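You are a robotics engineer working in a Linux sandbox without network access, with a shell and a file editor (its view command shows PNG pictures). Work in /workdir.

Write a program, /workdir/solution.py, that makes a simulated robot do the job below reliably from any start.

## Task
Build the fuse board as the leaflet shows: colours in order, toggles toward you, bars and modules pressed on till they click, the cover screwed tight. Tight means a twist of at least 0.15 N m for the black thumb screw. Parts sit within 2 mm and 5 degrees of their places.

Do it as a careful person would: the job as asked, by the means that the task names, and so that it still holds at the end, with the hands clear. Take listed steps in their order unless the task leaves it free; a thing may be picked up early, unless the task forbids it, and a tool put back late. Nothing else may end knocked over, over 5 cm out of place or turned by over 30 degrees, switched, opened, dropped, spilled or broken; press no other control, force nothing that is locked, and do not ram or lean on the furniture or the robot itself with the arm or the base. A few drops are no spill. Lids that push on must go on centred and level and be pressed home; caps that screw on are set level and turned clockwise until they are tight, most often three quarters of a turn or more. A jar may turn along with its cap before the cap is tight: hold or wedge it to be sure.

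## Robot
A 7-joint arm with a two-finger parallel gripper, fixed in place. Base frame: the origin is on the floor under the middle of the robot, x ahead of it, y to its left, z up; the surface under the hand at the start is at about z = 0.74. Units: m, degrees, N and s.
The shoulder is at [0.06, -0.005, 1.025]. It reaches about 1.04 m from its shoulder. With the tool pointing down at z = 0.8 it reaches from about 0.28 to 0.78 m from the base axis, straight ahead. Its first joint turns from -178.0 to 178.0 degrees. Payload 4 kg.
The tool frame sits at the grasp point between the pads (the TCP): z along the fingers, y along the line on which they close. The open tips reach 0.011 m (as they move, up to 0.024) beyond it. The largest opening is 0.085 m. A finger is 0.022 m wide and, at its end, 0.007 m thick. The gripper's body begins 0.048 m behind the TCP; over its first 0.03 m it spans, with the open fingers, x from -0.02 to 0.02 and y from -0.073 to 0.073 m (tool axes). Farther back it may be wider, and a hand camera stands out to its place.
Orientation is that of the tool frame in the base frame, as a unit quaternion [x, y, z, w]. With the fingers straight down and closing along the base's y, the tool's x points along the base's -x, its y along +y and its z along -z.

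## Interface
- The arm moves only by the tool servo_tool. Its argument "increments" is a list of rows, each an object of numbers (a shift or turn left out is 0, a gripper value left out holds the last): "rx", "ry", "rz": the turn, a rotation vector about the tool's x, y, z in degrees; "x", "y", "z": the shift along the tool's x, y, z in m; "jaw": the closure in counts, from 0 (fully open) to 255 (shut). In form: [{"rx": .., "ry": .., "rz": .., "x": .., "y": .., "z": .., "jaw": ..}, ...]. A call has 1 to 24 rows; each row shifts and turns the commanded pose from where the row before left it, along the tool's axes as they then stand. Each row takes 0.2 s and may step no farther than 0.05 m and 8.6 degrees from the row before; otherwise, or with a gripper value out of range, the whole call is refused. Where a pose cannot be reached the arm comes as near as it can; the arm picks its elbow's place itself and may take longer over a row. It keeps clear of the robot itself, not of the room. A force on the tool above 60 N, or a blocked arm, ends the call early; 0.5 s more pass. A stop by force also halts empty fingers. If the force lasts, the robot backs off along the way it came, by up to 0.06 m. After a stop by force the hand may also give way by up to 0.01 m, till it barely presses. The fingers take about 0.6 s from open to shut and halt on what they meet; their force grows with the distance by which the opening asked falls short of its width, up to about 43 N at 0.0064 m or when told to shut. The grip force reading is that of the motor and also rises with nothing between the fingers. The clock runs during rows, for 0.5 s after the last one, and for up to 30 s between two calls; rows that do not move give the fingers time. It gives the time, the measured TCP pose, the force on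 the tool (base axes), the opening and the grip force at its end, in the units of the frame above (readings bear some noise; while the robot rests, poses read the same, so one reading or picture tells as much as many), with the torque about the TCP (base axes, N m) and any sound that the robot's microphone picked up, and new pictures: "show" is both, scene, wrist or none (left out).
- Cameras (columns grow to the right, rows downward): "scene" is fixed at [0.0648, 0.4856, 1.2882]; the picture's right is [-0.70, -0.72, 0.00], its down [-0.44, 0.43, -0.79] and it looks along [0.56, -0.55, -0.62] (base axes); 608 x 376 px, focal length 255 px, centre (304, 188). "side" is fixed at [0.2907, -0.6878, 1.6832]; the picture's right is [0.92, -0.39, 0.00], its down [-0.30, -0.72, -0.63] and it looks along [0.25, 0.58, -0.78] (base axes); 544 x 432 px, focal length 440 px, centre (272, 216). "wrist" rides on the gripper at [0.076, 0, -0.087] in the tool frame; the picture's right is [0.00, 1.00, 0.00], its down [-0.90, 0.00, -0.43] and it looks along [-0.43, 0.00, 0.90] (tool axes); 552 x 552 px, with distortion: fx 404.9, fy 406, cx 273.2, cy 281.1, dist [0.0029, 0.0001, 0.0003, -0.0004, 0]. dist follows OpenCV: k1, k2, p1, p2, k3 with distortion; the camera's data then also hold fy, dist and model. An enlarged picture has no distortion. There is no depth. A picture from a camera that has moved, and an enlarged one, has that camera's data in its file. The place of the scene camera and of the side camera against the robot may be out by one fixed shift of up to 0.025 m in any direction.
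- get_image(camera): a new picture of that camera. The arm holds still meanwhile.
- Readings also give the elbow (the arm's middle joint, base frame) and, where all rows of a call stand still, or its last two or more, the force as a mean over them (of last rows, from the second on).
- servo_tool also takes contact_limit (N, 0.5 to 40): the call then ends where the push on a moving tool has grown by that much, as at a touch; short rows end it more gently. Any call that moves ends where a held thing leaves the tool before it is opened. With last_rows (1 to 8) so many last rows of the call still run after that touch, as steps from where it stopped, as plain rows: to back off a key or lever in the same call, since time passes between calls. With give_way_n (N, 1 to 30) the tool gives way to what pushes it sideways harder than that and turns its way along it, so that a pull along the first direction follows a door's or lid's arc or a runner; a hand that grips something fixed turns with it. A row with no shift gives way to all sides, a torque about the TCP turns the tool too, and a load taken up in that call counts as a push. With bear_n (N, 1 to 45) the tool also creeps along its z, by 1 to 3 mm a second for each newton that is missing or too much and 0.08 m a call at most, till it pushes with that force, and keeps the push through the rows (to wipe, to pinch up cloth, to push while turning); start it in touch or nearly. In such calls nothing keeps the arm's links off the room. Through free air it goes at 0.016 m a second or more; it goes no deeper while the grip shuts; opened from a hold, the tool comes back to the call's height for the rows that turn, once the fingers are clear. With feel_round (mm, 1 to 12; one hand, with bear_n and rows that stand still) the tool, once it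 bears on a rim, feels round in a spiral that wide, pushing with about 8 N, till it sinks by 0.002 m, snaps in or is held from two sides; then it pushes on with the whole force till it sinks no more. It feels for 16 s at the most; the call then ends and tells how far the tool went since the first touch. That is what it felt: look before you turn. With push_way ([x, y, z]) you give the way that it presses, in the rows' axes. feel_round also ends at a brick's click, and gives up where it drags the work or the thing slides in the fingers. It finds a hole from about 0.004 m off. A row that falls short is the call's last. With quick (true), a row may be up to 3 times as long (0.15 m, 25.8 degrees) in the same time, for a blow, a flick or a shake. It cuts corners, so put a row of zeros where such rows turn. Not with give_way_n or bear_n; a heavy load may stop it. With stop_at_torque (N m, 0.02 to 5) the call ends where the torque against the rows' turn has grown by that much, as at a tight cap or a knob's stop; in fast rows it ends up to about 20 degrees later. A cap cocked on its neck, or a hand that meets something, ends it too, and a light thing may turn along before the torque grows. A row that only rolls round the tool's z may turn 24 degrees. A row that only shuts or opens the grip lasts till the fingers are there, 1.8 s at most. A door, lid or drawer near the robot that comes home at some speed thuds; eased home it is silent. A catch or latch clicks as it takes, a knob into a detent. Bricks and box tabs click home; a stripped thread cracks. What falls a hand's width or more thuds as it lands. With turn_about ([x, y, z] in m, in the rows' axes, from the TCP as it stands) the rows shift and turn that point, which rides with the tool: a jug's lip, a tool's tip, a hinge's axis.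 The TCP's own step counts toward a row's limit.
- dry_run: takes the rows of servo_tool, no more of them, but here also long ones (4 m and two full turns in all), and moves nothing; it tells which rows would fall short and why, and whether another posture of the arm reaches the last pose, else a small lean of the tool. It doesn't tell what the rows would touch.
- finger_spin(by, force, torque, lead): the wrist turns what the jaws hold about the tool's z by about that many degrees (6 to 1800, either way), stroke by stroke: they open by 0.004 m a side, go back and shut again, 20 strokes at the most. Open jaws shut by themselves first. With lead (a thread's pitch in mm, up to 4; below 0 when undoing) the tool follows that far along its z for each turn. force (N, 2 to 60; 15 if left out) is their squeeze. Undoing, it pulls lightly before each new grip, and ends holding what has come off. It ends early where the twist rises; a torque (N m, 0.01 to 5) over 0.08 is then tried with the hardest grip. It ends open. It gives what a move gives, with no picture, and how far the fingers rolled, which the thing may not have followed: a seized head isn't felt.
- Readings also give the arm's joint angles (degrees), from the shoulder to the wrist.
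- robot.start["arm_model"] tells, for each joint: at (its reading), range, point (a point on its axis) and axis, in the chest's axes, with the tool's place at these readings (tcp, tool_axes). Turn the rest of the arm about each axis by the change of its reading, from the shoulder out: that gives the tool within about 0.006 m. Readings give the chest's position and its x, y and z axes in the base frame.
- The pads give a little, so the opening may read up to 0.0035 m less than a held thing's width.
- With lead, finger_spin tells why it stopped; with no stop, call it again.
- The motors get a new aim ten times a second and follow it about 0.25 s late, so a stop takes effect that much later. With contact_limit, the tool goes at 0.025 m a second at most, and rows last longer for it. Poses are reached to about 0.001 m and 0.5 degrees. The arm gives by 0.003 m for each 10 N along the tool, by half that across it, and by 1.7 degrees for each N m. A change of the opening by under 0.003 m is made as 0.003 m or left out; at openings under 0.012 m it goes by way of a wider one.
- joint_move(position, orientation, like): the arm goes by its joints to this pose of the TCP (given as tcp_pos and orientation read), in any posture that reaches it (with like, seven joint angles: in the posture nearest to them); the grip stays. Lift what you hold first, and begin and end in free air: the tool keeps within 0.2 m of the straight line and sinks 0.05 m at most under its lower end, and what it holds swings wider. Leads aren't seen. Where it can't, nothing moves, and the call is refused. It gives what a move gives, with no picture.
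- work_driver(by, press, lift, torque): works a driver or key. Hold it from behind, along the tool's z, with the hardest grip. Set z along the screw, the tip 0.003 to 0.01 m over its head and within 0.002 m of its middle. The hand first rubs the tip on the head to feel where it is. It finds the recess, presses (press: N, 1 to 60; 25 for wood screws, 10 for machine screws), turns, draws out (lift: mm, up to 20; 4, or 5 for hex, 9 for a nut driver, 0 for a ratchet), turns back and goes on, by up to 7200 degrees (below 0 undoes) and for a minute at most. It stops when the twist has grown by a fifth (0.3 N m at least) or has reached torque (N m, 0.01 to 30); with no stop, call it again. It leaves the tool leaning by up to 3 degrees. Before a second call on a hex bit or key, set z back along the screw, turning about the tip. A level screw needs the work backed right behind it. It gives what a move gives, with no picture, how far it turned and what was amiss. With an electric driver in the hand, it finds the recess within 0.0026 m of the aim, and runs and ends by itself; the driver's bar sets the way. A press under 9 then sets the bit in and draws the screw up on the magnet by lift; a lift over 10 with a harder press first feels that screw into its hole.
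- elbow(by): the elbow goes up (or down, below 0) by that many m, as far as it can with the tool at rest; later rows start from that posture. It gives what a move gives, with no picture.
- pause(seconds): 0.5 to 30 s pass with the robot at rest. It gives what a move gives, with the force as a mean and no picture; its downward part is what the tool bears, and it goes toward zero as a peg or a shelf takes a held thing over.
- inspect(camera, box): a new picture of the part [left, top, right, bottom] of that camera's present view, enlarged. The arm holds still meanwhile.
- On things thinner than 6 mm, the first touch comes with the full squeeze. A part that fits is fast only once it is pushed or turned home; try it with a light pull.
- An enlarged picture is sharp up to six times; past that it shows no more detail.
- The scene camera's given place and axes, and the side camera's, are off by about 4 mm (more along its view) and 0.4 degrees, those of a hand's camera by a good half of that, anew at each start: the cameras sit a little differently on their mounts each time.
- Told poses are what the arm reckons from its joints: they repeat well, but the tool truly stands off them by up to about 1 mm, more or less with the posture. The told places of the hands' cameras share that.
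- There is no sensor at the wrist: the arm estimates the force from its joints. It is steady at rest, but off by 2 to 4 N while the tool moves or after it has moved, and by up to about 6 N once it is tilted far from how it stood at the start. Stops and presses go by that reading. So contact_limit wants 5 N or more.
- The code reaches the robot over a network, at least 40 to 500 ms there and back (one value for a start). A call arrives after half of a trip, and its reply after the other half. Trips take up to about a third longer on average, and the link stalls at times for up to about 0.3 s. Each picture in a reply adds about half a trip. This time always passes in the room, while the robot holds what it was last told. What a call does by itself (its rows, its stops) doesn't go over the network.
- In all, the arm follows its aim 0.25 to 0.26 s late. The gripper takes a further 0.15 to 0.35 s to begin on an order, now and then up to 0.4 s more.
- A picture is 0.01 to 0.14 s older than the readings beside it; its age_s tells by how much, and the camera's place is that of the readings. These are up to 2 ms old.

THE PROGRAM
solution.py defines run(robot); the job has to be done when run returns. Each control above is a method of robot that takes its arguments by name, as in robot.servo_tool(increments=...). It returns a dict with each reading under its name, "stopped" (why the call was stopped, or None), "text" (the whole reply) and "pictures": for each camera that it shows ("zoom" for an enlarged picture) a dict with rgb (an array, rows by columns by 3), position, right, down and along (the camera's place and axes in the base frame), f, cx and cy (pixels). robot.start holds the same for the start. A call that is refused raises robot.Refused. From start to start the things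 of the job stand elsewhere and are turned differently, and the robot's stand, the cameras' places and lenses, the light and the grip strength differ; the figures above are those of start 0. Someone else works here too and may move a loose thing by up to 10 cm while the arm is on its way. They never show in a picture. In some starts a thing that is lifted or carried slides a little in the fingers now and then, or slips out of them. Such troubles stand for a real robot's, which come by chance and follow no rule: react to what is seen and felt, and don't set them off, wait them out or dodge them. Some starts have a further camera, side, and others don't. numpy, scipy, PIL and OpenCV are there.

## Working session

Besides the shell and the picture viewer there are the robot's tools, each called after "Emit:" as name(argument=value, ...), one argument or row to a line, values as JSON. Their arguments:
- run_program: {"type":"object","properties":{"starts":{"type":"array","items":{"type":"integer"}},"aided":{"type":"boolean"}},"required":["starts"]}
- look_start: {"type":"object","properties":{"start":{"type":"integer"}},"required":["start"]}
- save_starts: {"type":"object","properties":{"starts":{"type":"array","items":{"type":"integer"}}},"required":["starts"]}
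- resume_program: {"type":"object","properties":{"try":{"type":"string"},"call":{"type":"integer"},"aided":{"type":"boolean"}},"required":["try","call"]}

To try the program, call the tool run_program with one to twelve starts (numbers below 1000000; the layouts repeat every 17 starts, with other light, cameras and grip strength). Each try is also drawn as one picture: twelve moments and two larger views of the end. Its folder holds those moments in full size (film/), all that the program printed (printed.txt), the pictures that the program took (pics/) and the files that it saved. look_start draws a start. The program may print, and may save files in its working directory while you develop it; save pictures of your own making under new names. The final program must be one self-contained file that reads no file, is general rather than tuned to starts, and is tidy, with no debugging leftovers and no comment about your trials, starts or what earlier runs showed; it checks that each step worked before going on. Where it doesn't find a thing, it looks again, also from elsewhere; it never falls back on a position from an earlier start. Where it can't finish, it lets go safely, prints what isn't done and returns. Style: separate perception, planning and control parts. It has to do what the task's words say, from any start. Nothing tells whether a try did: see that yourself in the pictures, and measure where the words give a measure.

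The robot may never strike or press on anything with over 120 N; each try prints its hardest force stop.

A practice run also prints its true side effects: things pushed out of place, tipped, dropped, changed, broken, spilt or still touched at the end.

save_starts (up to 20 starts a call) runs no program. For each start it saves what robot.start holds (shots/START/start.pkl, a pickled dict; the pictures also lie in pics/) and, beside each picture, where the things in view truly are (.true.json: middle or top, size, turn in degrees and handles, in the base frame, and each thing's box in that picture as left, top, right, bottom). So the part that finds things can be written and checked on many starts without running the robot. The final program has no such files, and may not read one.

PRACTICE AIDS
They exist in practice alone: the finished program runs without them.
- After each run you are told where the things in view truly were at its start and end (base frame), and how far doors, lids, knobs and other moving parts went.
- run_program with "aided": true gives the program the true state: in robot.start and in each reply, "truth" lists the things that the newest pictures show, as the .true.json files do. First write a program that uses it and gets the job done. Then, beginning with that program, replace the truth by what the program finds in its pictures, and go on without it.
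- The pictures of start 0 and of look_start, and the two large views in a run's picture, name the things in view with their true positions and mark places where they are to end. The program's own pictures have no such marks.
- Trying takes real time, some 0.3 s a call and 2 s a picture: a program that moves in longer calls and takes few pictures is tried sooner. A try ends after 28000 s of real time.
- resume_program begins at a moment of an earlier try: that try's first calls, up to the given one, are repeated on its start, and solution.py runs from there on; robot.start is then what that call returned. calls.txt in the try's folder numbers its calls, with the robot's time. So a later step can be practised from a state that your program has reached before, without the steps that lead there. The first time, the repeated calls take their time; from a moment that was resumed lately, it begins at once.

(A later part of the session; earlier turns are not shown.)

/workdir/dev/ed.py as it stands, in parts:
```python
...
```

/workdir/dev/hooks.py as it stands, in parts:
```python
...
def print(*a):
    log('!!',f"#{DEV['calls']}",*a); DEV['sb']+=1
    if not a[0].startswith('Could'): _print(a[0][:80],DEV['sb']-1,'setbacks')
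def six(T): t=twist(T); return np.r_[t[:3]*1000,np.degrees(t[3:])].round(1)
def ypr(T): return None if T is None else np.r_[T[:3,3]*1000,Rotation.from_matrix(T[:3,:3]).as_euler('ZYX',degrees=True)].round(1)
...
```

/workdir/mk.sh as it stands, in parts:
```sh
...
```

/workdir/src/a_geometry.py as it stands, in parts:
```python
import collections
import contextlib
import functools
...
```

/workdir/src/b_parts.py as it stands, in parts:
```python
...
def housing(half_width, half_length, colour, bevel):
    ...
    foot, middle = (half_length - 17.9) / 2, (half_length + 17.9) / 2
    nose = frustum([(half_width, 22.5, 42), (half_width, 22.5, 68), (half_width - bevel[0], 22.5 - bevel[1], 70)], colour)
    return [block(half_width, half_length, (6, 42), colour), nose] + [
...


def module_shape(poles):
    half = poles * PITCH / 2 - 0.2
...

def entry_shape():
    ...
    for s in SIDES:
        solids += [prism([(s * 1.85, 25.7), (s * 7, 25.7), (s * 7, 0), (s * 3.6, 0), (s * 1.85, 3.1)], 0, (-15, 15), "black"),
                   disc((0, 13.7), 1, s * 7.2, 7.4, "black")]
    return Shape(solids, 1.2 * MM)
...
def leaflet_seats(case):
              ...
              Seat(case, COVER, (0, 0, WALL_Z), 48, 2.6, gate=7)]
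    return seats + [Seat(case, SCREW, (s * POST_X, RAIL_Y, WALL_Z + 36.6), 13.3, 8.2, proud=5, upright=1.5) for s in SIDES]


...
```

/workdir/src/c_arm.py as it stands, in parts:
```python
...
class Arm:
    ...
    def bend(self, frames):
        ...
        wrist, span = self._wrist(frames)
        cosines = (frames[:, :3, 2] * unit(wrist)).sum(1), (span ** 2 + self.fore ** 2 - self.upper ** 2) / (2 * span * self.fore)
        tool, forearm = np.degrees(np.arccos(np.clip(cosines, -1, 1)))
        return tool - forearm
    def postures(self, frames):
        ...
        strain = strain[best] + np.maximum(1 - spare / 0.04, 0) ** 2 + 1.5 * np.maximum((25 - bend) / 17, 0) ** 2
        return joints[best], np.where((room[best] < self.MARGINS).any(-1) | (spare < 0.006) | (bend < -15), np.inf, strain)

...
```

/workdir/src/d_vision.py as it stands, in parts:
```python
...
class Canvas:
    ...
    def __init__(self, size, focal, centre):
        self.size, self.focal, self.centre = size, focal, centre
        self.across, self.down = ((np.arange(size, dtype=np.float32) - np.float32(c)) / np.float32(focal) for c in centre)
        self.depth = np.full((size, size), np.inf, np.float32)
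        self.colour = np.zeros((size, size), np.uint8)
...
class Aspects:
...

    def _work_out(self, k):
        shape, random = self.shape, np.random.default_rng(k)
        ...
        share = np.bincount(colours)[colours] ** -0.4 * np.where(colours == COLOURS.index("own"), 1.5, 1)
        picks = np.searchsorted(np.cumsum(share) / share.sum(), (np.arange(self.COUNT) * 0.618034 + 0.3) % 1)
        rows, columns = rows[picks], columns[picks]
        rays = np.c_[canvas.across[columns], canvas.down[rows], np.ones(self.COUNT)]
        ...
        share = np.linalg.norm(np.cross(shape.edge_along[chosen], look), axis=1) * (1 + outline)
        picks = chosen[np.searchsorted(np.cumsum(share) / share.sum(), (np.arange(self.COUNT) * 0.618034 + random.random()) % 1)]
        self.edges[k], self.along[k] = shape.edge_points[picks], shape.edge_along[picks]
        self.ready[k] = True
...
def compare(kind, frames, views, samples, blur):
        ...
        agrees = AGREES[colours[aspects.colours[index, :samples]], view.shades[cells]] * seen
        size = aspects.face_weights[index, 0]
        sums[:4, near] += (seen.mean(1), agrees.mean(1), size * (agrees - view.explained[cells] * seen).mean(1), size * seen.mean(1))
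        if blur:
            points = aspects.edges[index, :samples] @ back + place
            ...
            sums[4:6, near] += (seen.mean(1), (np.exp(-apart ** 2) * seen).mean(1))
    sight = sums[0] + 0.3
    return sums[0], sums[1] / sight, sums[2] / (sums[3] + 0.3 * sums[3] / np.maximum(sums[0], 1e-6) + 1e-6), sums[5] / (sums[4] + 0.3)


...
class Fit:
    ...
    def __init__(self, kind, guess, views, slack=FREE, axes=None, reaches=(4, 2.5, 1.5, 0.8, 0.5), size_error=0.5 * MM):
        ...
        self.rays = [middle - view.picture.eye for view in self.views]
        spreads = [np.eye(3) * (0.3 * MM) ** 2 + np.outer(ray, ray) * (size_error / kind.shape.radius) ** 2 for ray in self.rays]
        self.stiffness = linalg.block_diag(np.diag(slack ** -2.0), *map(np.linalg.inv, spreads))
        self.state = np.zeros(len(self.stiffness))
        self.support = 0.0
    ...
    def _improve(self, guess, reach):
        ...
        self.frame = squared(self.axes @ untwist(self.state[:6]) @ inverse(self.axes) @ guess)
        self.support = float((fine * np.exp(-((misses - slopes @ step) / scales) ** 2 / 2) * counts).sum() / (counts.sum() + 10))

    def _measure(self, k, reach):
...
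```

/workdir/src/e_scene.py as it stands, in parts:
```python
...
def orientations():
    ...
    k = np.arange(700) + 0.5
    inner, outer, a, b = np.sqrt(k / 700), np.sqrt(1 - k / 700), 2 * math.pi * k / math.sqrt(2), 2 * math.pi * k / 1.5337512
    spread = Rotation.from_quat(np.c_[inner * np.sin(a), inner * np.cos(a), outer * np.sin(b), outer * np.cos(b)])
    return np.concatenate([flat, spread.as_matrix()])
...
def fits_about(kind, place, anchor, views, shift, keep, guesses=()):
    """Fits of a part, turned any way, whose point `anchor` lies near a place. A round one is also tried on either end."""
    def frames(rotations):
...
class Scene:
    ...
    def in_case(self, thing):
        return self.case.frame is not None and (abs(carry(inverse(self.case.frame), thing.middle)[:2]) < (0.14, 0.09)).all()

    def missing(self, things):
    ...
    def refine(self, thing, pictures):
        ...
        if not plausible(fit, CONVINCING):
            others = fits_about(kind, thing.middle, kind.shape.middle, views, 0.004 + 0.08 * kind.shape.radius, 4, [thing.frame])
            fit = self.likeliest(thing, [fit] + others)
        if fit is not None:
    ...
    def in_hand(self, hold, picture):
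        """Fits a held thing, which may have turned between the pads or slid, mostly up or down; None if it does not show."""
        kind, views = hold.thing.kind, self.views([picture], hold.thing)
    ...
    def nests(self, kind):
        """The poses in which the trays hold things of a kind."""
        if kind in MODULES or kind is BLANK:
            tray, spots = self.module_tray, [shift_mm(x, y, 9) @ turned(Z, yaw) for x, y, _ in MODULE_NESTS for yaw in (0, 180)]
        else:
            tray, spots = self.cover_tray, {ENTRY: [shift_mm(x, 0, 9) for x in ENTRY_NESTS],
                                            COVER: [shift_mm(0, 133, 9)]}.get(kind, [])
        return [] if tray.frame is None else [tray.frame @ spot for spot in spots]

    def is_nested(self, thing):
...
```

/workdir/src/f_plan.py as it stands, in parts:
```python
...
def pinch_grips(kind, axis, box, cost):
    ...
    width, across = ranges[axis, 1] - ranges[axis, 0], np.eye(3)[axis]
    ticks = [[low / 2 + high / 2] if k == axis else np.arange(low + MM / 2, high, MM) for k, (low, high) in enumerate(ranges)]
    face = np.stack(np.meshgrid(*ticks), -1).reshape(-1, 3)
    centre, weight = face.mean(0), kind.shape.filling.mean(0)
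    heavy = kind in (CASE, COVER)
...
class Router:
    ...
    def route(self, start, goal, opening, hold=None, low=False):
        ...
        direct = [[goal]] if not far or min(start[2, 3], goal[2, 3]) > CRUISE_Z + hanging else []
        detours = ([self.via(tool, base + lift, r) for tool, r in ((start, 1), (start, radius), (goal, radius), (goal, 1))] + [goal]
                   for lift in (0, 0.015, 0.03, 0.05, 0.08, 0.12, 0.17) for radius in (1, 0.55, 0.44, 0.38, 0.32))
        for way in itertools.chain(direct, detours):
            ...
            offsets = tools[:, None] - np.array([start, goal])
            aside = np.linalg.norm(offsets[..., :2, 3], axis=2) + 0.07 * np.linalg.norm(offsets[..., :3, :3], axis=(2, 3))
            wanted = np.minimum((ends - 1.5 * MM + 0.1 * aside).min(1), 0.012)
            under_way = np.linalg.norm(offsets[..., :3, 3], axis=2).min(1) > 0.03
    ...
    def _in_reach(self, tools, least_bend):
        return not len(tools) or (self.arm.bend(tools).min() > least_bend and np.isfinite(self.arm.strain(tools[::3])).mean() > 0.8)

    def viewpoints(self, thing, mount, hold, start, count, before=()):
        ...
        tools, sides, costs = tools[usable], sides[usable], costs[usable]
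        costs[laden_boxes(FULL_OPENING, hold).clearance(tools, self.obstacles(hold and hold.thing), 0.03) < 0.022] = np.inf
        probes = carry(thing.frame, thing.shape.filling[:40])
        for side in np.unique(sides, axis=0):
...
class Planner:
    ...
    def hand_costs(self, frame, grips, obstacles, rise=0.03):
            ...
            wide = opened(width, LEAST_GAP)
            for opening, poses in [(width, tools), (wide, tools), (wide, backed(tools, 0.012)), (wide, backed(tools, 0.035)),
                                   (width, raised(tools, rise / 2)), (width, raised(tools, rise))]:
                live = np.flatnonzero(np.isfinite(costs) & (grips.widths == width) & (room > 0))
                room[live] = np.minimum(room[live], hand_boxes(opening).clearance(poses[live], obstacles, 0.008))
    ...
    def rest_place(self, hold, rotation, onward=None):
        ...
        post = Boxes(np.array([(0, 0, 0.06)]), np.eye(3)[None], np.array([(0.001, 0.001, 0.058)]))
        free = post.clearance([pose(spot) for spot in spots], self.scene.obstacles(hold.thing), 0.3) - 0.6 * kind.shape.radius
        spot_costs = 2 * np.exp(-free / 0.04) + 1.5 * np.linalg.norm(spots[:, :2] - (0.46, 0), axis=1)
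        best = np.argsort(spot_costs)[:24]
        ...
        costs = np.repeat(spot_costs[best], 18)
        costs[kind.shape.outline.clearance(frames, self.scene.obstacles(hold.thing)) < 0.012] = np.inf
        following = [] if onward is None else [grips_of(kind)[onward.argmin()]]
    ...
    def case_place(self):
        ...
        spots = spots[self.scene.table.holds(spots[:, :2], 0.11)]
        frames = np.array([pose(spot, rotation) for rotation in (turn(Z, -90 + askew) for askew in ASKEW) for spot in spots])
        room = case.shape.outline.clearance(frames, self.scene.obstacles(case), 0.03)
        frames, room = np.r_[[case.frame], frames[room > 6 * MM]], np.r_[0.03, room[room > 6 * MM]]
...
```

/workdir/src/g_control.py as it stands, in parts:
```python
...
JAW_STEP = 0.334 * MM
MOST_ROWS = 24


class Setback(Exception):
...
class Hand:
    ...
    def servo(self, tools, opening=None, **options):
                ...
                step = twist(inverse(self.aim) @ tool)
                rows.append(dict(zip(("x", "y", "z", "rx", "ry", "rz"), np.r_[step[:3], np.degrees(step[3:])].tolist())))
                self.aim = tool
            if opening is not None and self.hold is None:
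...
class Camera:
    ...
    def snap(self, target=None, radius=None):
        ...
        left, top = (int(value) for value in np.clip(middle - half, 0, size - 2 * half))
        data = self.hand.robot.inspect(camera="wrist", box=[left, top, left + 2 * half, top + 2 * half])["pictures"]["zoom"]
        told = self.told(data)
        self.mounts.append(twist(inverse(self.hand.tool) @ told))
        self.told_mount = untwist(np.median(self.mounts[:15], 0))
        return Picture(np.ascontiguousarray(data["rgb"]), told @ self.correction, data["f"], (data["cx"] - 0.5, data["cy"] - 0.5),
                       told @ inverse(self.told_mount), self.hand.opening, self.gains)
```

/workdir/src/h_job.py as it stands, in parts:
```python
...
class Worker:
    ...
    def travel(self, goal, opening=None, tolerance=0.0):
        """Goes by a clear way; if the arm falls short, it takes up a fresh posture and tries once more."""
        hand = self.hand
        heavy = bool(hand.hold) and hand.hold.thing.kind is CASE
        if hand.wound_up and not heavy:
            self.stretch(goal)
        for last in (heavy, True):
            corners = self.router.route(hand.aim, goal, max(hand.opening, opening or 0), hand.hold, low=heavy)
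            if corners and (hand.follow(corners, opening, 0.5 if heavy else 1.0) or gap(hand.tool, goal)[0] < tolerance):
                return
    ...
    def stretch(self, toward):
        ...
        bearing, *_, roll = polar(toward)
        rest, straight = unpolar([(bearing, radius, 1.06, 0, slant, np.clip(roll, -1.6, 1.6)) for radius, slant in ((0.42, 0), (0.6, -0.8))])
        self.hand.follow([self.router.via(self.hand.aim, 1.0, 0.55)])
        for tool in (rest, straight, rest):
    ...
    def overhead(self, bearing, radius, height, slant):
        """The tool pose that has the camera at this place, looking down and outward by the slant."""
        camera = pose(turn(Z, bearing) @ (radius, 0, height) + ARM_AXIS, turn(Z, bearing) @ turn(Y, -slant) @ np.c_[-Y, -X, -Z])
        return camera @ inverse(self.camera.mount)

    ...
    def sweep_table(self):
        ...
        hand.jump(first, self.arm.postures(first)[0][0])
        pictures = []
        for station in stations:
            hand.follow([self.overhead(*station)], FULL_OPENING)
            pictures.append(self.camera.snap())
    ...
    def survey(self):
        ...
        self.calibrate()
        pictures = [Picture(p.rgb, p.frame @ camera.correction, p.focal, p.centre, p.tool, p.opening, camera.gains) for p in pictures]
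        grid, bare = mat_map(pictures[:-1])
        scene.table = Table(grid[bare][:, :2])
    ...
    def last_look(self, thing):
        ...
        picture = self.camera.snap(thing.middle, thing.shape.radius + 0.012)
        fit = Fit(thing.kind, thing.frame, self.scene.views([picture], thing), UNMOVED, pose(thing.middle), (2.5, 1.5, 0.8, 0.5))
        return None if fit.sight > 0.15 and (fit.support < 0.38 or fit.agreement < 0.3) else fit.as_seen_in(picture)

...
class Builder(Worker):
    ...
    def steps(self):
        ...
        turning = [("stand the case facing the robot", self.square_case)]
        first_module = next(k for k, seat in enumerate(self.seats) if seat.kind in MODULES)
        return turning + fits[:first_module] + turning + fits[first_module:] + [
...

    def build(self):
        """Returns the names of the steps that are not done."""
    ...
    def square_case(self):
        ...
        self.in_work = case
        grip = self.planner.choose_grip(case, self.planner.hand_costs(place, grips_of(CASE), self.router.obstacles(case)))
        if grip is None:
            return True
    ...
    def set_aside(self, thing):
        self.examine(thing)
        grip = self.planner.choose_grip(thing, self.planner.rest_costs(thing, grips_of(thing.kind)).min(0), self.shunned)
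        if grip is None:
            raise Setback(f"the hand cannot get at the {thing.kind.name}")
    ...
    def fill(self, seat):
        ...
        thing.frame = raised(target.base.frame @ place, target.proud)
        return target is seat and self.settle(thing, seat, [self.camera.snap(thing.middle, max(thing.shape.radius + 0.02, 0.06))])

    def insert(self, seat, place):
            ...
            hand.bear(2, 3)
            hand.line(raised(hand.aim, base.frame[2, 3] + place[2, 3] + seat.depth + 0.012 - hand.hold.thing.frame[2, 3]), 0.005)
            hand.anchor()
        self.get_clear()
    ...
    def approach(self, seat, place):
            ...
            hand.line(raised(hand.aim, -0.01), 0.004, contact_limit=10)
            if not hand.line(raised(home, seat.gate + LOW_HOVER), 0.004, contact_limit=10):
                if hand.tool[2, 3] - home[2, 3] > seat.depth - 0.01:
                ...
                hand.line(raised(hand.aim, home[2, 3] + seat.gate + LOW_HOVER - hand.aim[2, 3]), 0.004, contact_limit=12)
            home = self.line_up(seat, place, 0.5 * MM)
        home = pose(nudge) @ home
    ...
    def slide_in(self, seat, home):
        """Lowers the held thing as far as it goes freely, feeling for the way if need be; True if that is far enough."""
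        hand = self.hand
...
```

```bash
cd /workdir && cp -r src /tmp/src_024b && cat > /tmp/e4.py <<'EOF'
exec(open('/workdir/dev/ed.py').read())
# parts
between(B,'    nose = frustum([(half_width, 22.5, 42)','def module_shape','''    nose = [(half_width, 22.5, 42), (half_width, 22.5, 68), (half_width - bevel[0], 22.5 - bevel[1], 70)]
    feet = [(half_width - 1.2, foot - 1.8, 0), (half_width, foot, 2.7), (half_width, foot, 6)]
    return ([block(half_width, half_length, (6, 42), colour), frustum(nose, colour)]
            + [frustum(feet, colour, y=s * middle) for s in SIDES])


''')
sub(B,'''        solids += [prism([(s * 1.85, 25.7), (s * 7, 25.7), (s * 7, 0), (s * 3.6, 0), (s * 1.85, 3.1)], 0, (-15, 15), "black"),
                   disc((0, 13.7), 1, s * 7.2, 7.4, "black")]''','''        cheek = [(s * 1.85, 25.7), (s * 7, 25.7), (s * 7, 0), (s * 3.6, 0), (s * 1.85, 3.1)]
        solids += [prism(cheek, 0, (-15, 15), "black"), disc((0, 13.7), 1, s * 7.2, 7.4, "black")]''')
sub(B,'''    return seats + [Seat(case, SCREW, (s * POST_X, RAIL_Y, WALL_Z + 36.6), 13.3, 8.2, proud=5, upright=1.5) for s in SIDES]''',
'''    return seats + [Seat(case, SCREW, (s * POST_X, RAIL_Y, WALL_Z + 36.6), 13.3, 8.2, proud=5, upright=1.5)
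                    for s in SIDES]''')
# arm
sub(A,'''        cosines = (frames[:, :3, 2] * unit(wrist)).sum(1), (span ** 2 + self.fore ** 2 - self.upper ** 2) / (2 * span * self.fore)
''','''        cosines = ((frames[:, :3, 2] * unit(wrist)).sum(1),
                   (span ** 2 + self.fore ** 2 - self.upper ** 2) / (2 * span * self.fore))
''')
sub(A,'''        return joints[best], np.where((room[best] < self.MARGINS).any(-1) | (spare < 0.006) | (bend < -15), np.inf, strain)''',
'''        out_of_reach = (room[best] < self.MARGINS).any(-1) | (spare < 0.006) | (bend < -15)
        return joints[best], np.where(out_of_reach, np.inf, strain)''')
# vision
sub(V,'''        self.across, self.down = ((np.arange(size, dtype=np.float32) - np.float32(c)) / np.float32(focal) for c in centre)
''','''        cells = np.arange(size, dtype=np.float32)
        self.across, self.down = ((cells - np.float32(c)) / np.float32(focal) for c in centre)
''')
sub(V,'''        picks = np.searchsorted(np.cumsum(share) / share.sum(), (np.arange(self.COUNT) * 0.618034 + 0.3) % 1)
''','''        picks = self._spread(share, 0.3)
''')
sub(V,'''        picks = chosen[np.searchsorted(np.cumsum(share) / share.sum(), (np.arange(self.COUNT) * 0.618034 + random.random()) % 1)]
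''','''        picks = chosen[self._spread(share, random.random())]
''')
sub(V,'''    def _work_out(self, k):''','''    def _spread(self, share, phase):
        """Indices drawn by their shares, so that the first few are as evenly spread as all of them."""
        return np.searchsorted(np.cumsum(share) / share.sum(), (np.arange(self.COUNT) * 0.618034 + phase) % 1)

    def _work_out(self, k):''')
sub(V,'''        size = aspects.face_weights[index, 0]
        sums[:4, near] += (seen.mean(1), agrees.mean(1), size * (agrees - view.explained[cells] * seen).mean(1), size * seen.mean(1))
''','''        size, news = aspects.face_weights[index, 0], agrees - view.explained[cells] * seen
        sums[:4, near] += (seen.mean(1), agrees.mean(1), size * news.mean(1), size * seen.mean(1))
''')
sub(V,'''    sight = sums[0] + 0.3
    return sums[0], sums[1] / sight, sums[2] / (sums[3] + 0.3 * sums[3] / np.maximum(sums[0], 1e-6) + 1e-6), sums[5] / (sums[4] + 0.3)
''','''    sight, agreeing, news, area, edges_seen, edges_met = sums
    area = area + 0.3 * area / np.maximum(sight, 1e-6) + 1e-6
    return sight, agreeing / (sight + 0.3), news / area, edges_met / (edges_seen + 0.3)
''')
sub(V,'''        spreads = [np.eye(3) * (0.3 * MM) ** 2 + np.outer(ray, ray) * (size_error / kind.shape.radius) ** 2 for ray in self.rays]
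''','''        spreads = [np.eye(3) * (0.3 * MM) ** 2 + np.outer(ray, ray) * (size_error / kind.shape.radius) ** 2
                   for ray in self.rays]
''')
sub(V,'''        self.support = float((fine * np.exp(-((misses - slopes @ step) / scales) ** 2 / 2) * counts).sum() / (counts.sum() + 10))
''','''        met = fine * np.exp(-((misses - slopes @ step) / scales) ** 2 / 2)
        self.support = float((met * counts).sum() / (counts.sum() + 10))
''')
# scene
sub(E,'''    inner, outer, a, b = np.sqrt(k / 700), np.sqrt(1 - k / 700), 2 * math.pi * k / math.sqrt(2), 2 * math.pi * k / 1.5337512
''','''    inner, outer = np.sqrt(k / 700), np.sqrt(1 - k / 700)
    a, b = 2 * math.pi * k / math.sqrt(2), 2 * math.pi * k / 1.5337512
''')
sub(E,'Fits of a part, turned any way, whose point `anchor` lies near a place. A round one is also tried on either end.','Fits of a part, turned any way, with its `anchor` near a place. A round one is also tried on either end.')
sub(E,'''        return self.case.frame is not None and (abs(carry(inverse(self.case.frame), thing.middle)[:2]) < (0.14, 0.09)).all()
''','''        case = self.case.frame
        return case is not None and (abs(carry(inverse(case), thing.middle)[:2]) < (0.14, 0.09)).all()
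''')
sub(E,'''            others = fits_about(kind, thing.middle, kind.shape.middle, views, 0.004 + 0.08 * kind.shape.radius, 4, [thing.frame])
''','''            shift = 0.004 + 0.08 * kind.shape.radius
            others = fits_about(kind, thing.middle, kind.shape.middle, views, shift, 4, [thing.frame])
''')
sub(E,'Fits a held thing, which may have turned between the pads or slid, mostly up or down; None if it does not show.','Fits a held thing, which may have turned between the pads or slid; None if it does not show.')
between(E,'        if kind in MODULES or kind is BLANK:\n            tray, spots','        return [] if tray.frame is None','''        if kind in MODULES or kind is BLANK:
            tray = self.module_tray
            spots = [shift_mm(x, y, 9) @ turned(Z, yaw) for x, y, _ in MODULE_NESTS for yaw in (0, 180)]
        else:
            tray = self.cover_tray
            spots = {ENTRY: [shift_mm(x, 0, 9) for x in ENTRY_NESTS], COVER: [shift_mm(0, 133, 9)]}.get(kind, [])
''')
# plan
sub(F,'''    ticks = [[low / 2 + high / 2] if k == axis else np.arange(low + MM / 2, high, MM) for k, (low, high) in enumerate(ranges)]
''','''    ticks = [[low / 2 + high / 2] if k == axis else np.arange(low + MM / 2, high, MM)
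             for k, (low, high) in enumerate(ranges)]
''')
sub(F,'''        detours = ([self.via(tool, base + lift, r) for tool, r in ((start, 1), (start, radius), (goal, radius), (goal, 1))] + [goal]
''','''        detours = ([self.via(tool, base + lift, drawn_in)
                    for tool, drawn_in in ((start, 1), (start, radius), (goal, radius), (goal, 1))] + [goal]
''')
sub(F,'''            aside = np.linalg.norm(offsets[..., :2, 3], axis=2) + 0.07 * np.linalg.norm(offsets[..., :3, :3], axis=(2, 3))
''','''            aside = (np.linalg.norm(offsets[..., :2, 3], axis=2)
                     + 0.07 * np.linalg.norm(offsets[..., :3, :3], axis=(2, 3)))
''')
sub(F,'''        return not len(tools) or (self.arm.bend(tools).min() > least_bend and np.isfinite(self.arm.strain(tools[::3])).mean() > 0.8)
''','''        if not len(tools):
            return True
        return self.arm.bend(tools).min() > least_bend and np.isfinite(self.arm.strain(tools[::3])).mean() > 0.8
''')
sub(F,'''        costs[laden_boxes(FULL_OPENING, hold).clearance(tools, self.obstacles(hold and hold.thing), 0.03) < 0.022] = np.inf
''','''        room = laden_boxes(FULL_OPENING, hold).clearance(tools, self.obstacles(hold and hold.thing), 0.03)
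        costs[room < 0.022] = np.inf
''')
sub(F,'''            for opening, poses in [(width, tools), (wide, tools), (wide, backed(tools, 0.012)), (wide, backed(tools, 0.035)),
''','''            for opening, poses in [(width, tools), (wide, tools),
                                   (wide, backed(tools, 0.012)), (wide, backed(tools, 0.035)),
''')
sub(F,'''        free = post.clearance([pose(spot) for spot in spots], self.scene.obstacles(hold.thing), 0.3) - 0.6 * kind.shape.radius
''','''        things = self.scene.obstacles(hold.thing)
        free = post.clearance([pose(spot) for spot in spots], things, 0.3) - 0.6 * kind.shape.radius
''')
sub(F,'costs[kind.shape.outline.clearance(frames, self.scene.obstacles(hold.thing)) < 0.012]','costs[kind.shape.outline.clearance(frames, things) < 0.012]')
sub(F,'''        frames = np.array([pose(spot, rotation) for rotation in (turn(Z, -90 + askew) for askew in ASKEW) for spot in spots])
''','''        rotations = [turn(Z, -90 + askew) for askew in ASKEW]
        frames = np.array([pose(spot, rotation) for rotation in rotations for spot in spots])
''')
# control
sub(C,'''                rows.append(dict(zip(("x", "y", "z", "rx", "ry", "rz"), np.r_[step[:3], np.degrees(step[3:])].tolist())))
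''','''                rows.append(dict(zip(ROW_KEYS, np.r_[step[:3], np.degrees(step[3:])].tolist())))
''')
sub(C,'MOST_ROWS = 24\n','MOST_ROWS = 24\nROW_KEYS = ("x", "y", "z", "rx", "ry", "rz")\n')
sub(C,'''        data = self.hand.robot.inspect(camera="wrist", box=[left, top, left + 2 * half, top + 2 * half])["pictures"]["zoom"]
''','''        box = [left, top, left + 2 * half, top + 2 * half]
        data = self.hand.robot.inspect(camera="wrist", box=box)["pictures"]["zoom"]
''')
between(C,'        return Picture(np.ascontiguousarray',None,'''        centre, tool = (data["cx"] - 0.5, data["cy"] - 0.5), told @ inverse(self.told_mount)
        return Picture(np.ascontiguousarray(data["rgb"]), told @ self.correction, data["f"], centre, tool,
                       self.hand.opening, self.gains)
''')
# job
sub(H,'''        heavy = bool(hand.hold) and hand.hold.thing.kind is CASE
''','''        heavy = bool(hand.hold) and hand.hold.thing.kind is CASE
        pace = 0.5 if heavy else 1.0
''')
sub(H,'hand.follow(corners, opening, 0.5 if heavy else 1.0)','hand.follow(corners, opening, pace)')
sub(H,'''        rest, straight = unpolar([(bearing, radius, 1.06, 0, slant, np.clip(roll, -1.6, 1.6)) for radius, slant in ((0.42, 0), (0.6, -0.8))])
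''','''        roll = np.clip(roll, -1.6, 1.6)
        rest, straight = unpolar([(bearing, 0.42, 1.06, 0, 0, roll), (bearing, 0.6, 1.06, 0, -0.8, roll)])
''')
sub(H,'''        camera = pose(turn(Z, bearing) @ (radius, 0, height) + ARM_AXIS, turn(Z, bearing) @ turn(Y, -slant) @ np.c_[-Y, -X, -Z])
''','''        swing = turn(Z, bearing)
        camera = pose(swing @ (radius, 0, height) + ARM_AXIS, swing @ turn(Y, -slant) @ np.c_[-Y, -X, -Z])
''')
sub(H,'''p.centre, p.tool, p.opening, camera.gains) for p in pictures]''','''p.centre, p.tool, p.opening, camera.gains)
                    for p in pictures]''')
sub(H,'''        pictures = []
        for tool in self.router.viewpoints(thing, self.camera.mount, self.hand.hold, self.hand.aim, count, [p.eye for p in before]):
''','''        pictures, eyes = [], [picture.eye for picture in before]
        for tool in self.router.viewpoints(thing, self.camera.mount, self.hand.hold, self.hand.aim, count, eyes):
''')
sub(H,'''        fit = Fit(thing.kind, thing.frame, self.scene.views([picture], thing), UNMOVED, pose(thing.middle), (2.5, 1.5, 0.8, 0.5))
''','''        views = self.scene.views([picture], thing)
        fit = Fit(thing.kind, thing.frame, views, UNMOVED, pose(thing.middle), (2.5, 1.5, 0.8, 0.5))
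''')
sub(H,'''        hand = self.hand
        hand.line(backed(tool, 0.026), 0.005, contact_limit=12)
        return hand.steer(tool, tool[:3, 2], 2) or gap(hand.tool, tool)[0] < 2 * MM or hand.steer(tool, tool[:3, 2], 1, 10)
''','''        hand, way = self.hand, tool[:3, 2]
        hand.line(backed(tool, 0.026), 0.005, contact_limit=12)
        return hand.steer(tool, way, 2) or gap(hand.tool, tool)[0] < 2 * MM or hand.steer(tool, way, 1, 10)
''')
between(H,'        first_module = next(','    def build(self)','''        screwing = [("tighten the thumb screw", functools.partial(self.tighten, seat))
                    for seat in self.seats if seat.kind is SCREW]
        first_module = next(k for k, seat in enumerate(self.seats) if seat.kind in MODULES)
        return turning + fits[:first_module] + turning + fits[first_module:] + screwing

''')
sub(H,'''        grip = self.planner.choose_grip(case, self.planner.hand_costs(place, grips_of(CASE), self.router.obstacles(case)))
''','''        onward = self.planner.hand_costs(place, grips_of(CASE), self.router.obstacles(case))
        grip = self.planner.choose_grip(case, onward)
''')
sub(H,'''        grip = self.planner.choose_grip(thing, self.planner.rest_costs(thing, grips_of(thing.kind)).min(0), self.shunned)
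''','''        onward = self.planner.rest_costs(thing, grips_of(thing.kind)).min(0)
        grip = self.planner.choose_grip(thing, onward, self.shunned)
''')
sub(H,'''        return target is seat and self.settle(thing, seat, [self.camera.snap(thing.middle, max(thing.shape.radius + 0.02, 0.06))])
''','''        if target is not seat:
            return False
        return self.settle(thing, seat, [self.camera.snap(thing.middle, max(thing.shape.radius + 0.02, 0.06))])
''')
sub(H,'''            hand.line(raised(hand.aim, base.frame[2, 3] + place[2, 3] + seat.depth + 0.012 - hand.hold.thing.frame[2, 3]), 0.005)
''','''            clear = base.frame[2, 3] + place[2, 3] + seat.depth + 0.012
            hand.line(raised(hand.aim, clear - hand.hold.thing.frame[2, 3]), 0.005)
''')
between(H,'            if not hand.line(raised(home, seat.gate + LOW_HOVER)','            home = self.line_up(seat, place, 0.5 * MM)','''            hover = raised(home, seat.gate + LOW_HOVER)
            if not hand.line(hover, 0.004, contact_limit=10):
                if hand.tool[2, 3] - home[2, 3] > seat.depth - 0.01:
                    return None
                hand.line(raised(hand.aim, hover[2, 3] - hand.aim[2, 3]), 0.004, contact_limit=12)
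''')
sub(H,'Lowers the held thing as far as it goes freely, feeling for the way if need be; True if that is far enough.','Lowers the held thing as far as it goes freely, feeling for the way if need be; True if far enough.')
sub(H,'Presses on a part that stands in its holes but has not clicked, with shut fingers; False if that cannot help.','Presses with shut fingers on a part that is in its holes but has not clicked; False if that is no use.')
sub(H,'''        if seat.in_row or not seat.force or self.clicked or distance > 7 * MM or angle > 8 or self.failures[thing, seat] > 2:
''','''        unclicked = seat.force and not seat.in_row and not self.clicked
        if not unclicked or distance > 7 * MM or angle > 8 or self.failures[thing, seat] > 2:
''')
sub(G,'import collections\n','''"""Builds a fuse board: finds the parts with the hand's camera, fits them in the leaflet's order, screws the cover on.

The file runs from geometry and the kit's shapes, through perception and planning, to control and the job itself."""

import collections
''')
EOF
python /tmp/e4.py && awk 'length>120{print FILENAME":"FNR": "$0}' src/*.py; ./mk.sh && python dev/t_ref.py | grep refine && python dev/t_black.py '[17,22]'; cat dev/t_plan.py | head -30
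```

```text
 refine [ 320.5 -438.9  739.4 -160.    -0.4   -0.3] sight4.0 agr0.82 new0.64 sup0.40 mk1.00 sc2.76
 refine [ 320.4 -438.6  739.6 -159.5   -0.3   -0.3] sight4.0 agr0.82 new0.66 sup0.39 mk1.00 sc2.76
 refine [392.8 228.4 751.7  -4.8   0.1  -0.2] sight5.0 agr0.89 new0.53 sup0.67 mk1.00 sc3.26
 refine [392.3 228.4 751.7  -4.7   0.    0.1] sight5.0 agr0.88 new0.53 sup0.68 mk1.00 sc3.27
17 missing [] [547 274 765]/2/2 [570 109 765]/2/2
22 missing [] [392 229 754]/4/2 [431 434 756]/6/2
exec(open('/workdir/dev/lib.py').read())
def scene(st):
    sc=Scene(); F=pickle.load(open(f'/workdir/dev/frames/frames{st}.pkl','rb'))
    for t,f in zip(sc.things,F):
        t.frame=f
        if t.kind is SCREW and f is not None:
            t.frame=f@shift_mm(0,0,-4.3)
            if f[2,2]<-0.5: t.frame=pose((*f[:2,3],0.7533))
    sc.table=Table([(0.26,-0.7),(0.26,0.55),(1,0.55),(1,-0.7)]); return sc
def desc(T): v=polar(T); return f'r{v[1]:.2f} l{lean(T):.0f} o{math.degrees(v[5]):.0f}'
if __name__=='__main__':
  start=pickle.load(open('/workdir/shots/0/start.pkl','rb')); arm=Arm(start)
  for st in eval(sys.argv[1]):
    sc=scene(st); ro=Router(arm,sc); pl=Planner(ro); t0=time.time()
    pc=pl.case_place(); print(st%17,'case',ypr(sc.case.frame)[[0,1,3]],'->',pc is not None and ypr(pc)[[0,1,3]],round(time.time()-t0,1)); sc.case.frame=sc.case.frame if pc is None else pc
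    for seat in leaflet_seats(sc.case):
        if seat.kind is MODULES[0]:
            pc=pl.case_place()
            if pc is not None: print('  again',ypr(pc)[[0,1,3]]); sc.case.frame=pc
        th=next(t for t in sc.things if t.kind is seat.kind and not t.seat); line=''; t0=time.time(); n=0
        if th.frame is None: th.seat=seat; continue
        line=f'{th.kind.name[:9]} {(th.middle[:2]*1000).round().astype(int)} t{angle_between(th.frame[:3,2],Z):.0f}: '
        fr,fh=pl.outlook(th,seat); odd=False
        for n in range(5):
            g=pl.choose_grip(th,fh)
            if g is None:
                bl=pl.blocker(th,seat)
                if bl is None: line+='NO GRIP'; n=9; break
                g=pl.choose_grip(bl,pl.rest_costs(bl,grips_of(bl.kind)).min(0)); bl.frame=pl.any_rest(Hold(bl,inverse(g.frames[0]),g.widths[0])); line+=f'(aside {bl.kind.name}) '; fr,fh=pl.outlook(th,seat); continue
            line+=f'[w{g.widths[0]*1000:.0f} c{g.costs[0]:.1f} {desc(th.frame@g.frames[0])}'
```

```bash
cd /workdir && python - <<'EOF'
exec(open('/workdir/dev/ed.py').read())
sub('/workdir/dev/hooks.py','''    log('!!',f"#{DEV['calls']}",*a); DEV['sb']+=1
''','''    log('!!',f"#{DEV['calls']}",*a); DEV['sb']+=1
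    if sys.exc_info()[1] is not None and not isinstance(sys.exc_info()[1],Setback): log(traceback.format_exc())
''')
sub('/workdir/dev/hooks.py','def six(T):','''class _Sup(contextlib.suppress):
    def __exit__(s,t,v,tb):
        if t: log('   suppressed',t.__name__,v) if issubclass(t,Setback) else log(''.join(traceback.format_exception(v)))
        return super().__exit__(t,v,tb)
class contextlib: suppress=_Sup
def six(T):''')
EOF
cat > dev/lint.py <<'EOF'
import symtable,builtins,sys,ast
s=open('/workdir/solution.py').read(); top=symtable.symtable(s,'x','exec')
glob={x.get_name() for x in top.get_symbols() if x.is_assigned() or x.is_imported() or x.is_namespace()}|set(dir(builtins))
def walk(t):
    for x in t.get_symbols():
        if x.is_global() and x.is_referenced() and x.get_name() not in glob: print('undefined',t.get_name(),x.get_name())
    for c in t.get_children(): walk(c)
walk(top)
for n in ast.walk(ast.parse(s)):
    if isinstance(n,ast.FunctionDef):
        st={m.id for m in ast.walk(n) if isinstance(m,ast.Name) and isinstance(m.ctx,ast.Store)}; ld={m.id for m in ast.walk(n) if isinstance(m,ast.Name) and isinstance(m.ctx,ast.Load)}
        if st-ld-{'_'}: print('unused local',n.name,st-ld-{'_'})
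EOF
./mk.sh final; python dev/lint.py; ./mk.sh; timeout 250 python dev/t_plan.py '[18]' | cut -c1-150 | tail -8
```

```text
1 case [ 673.5 -137.    -7.7] -> [ 520. -120.  -90.] 0.2
```

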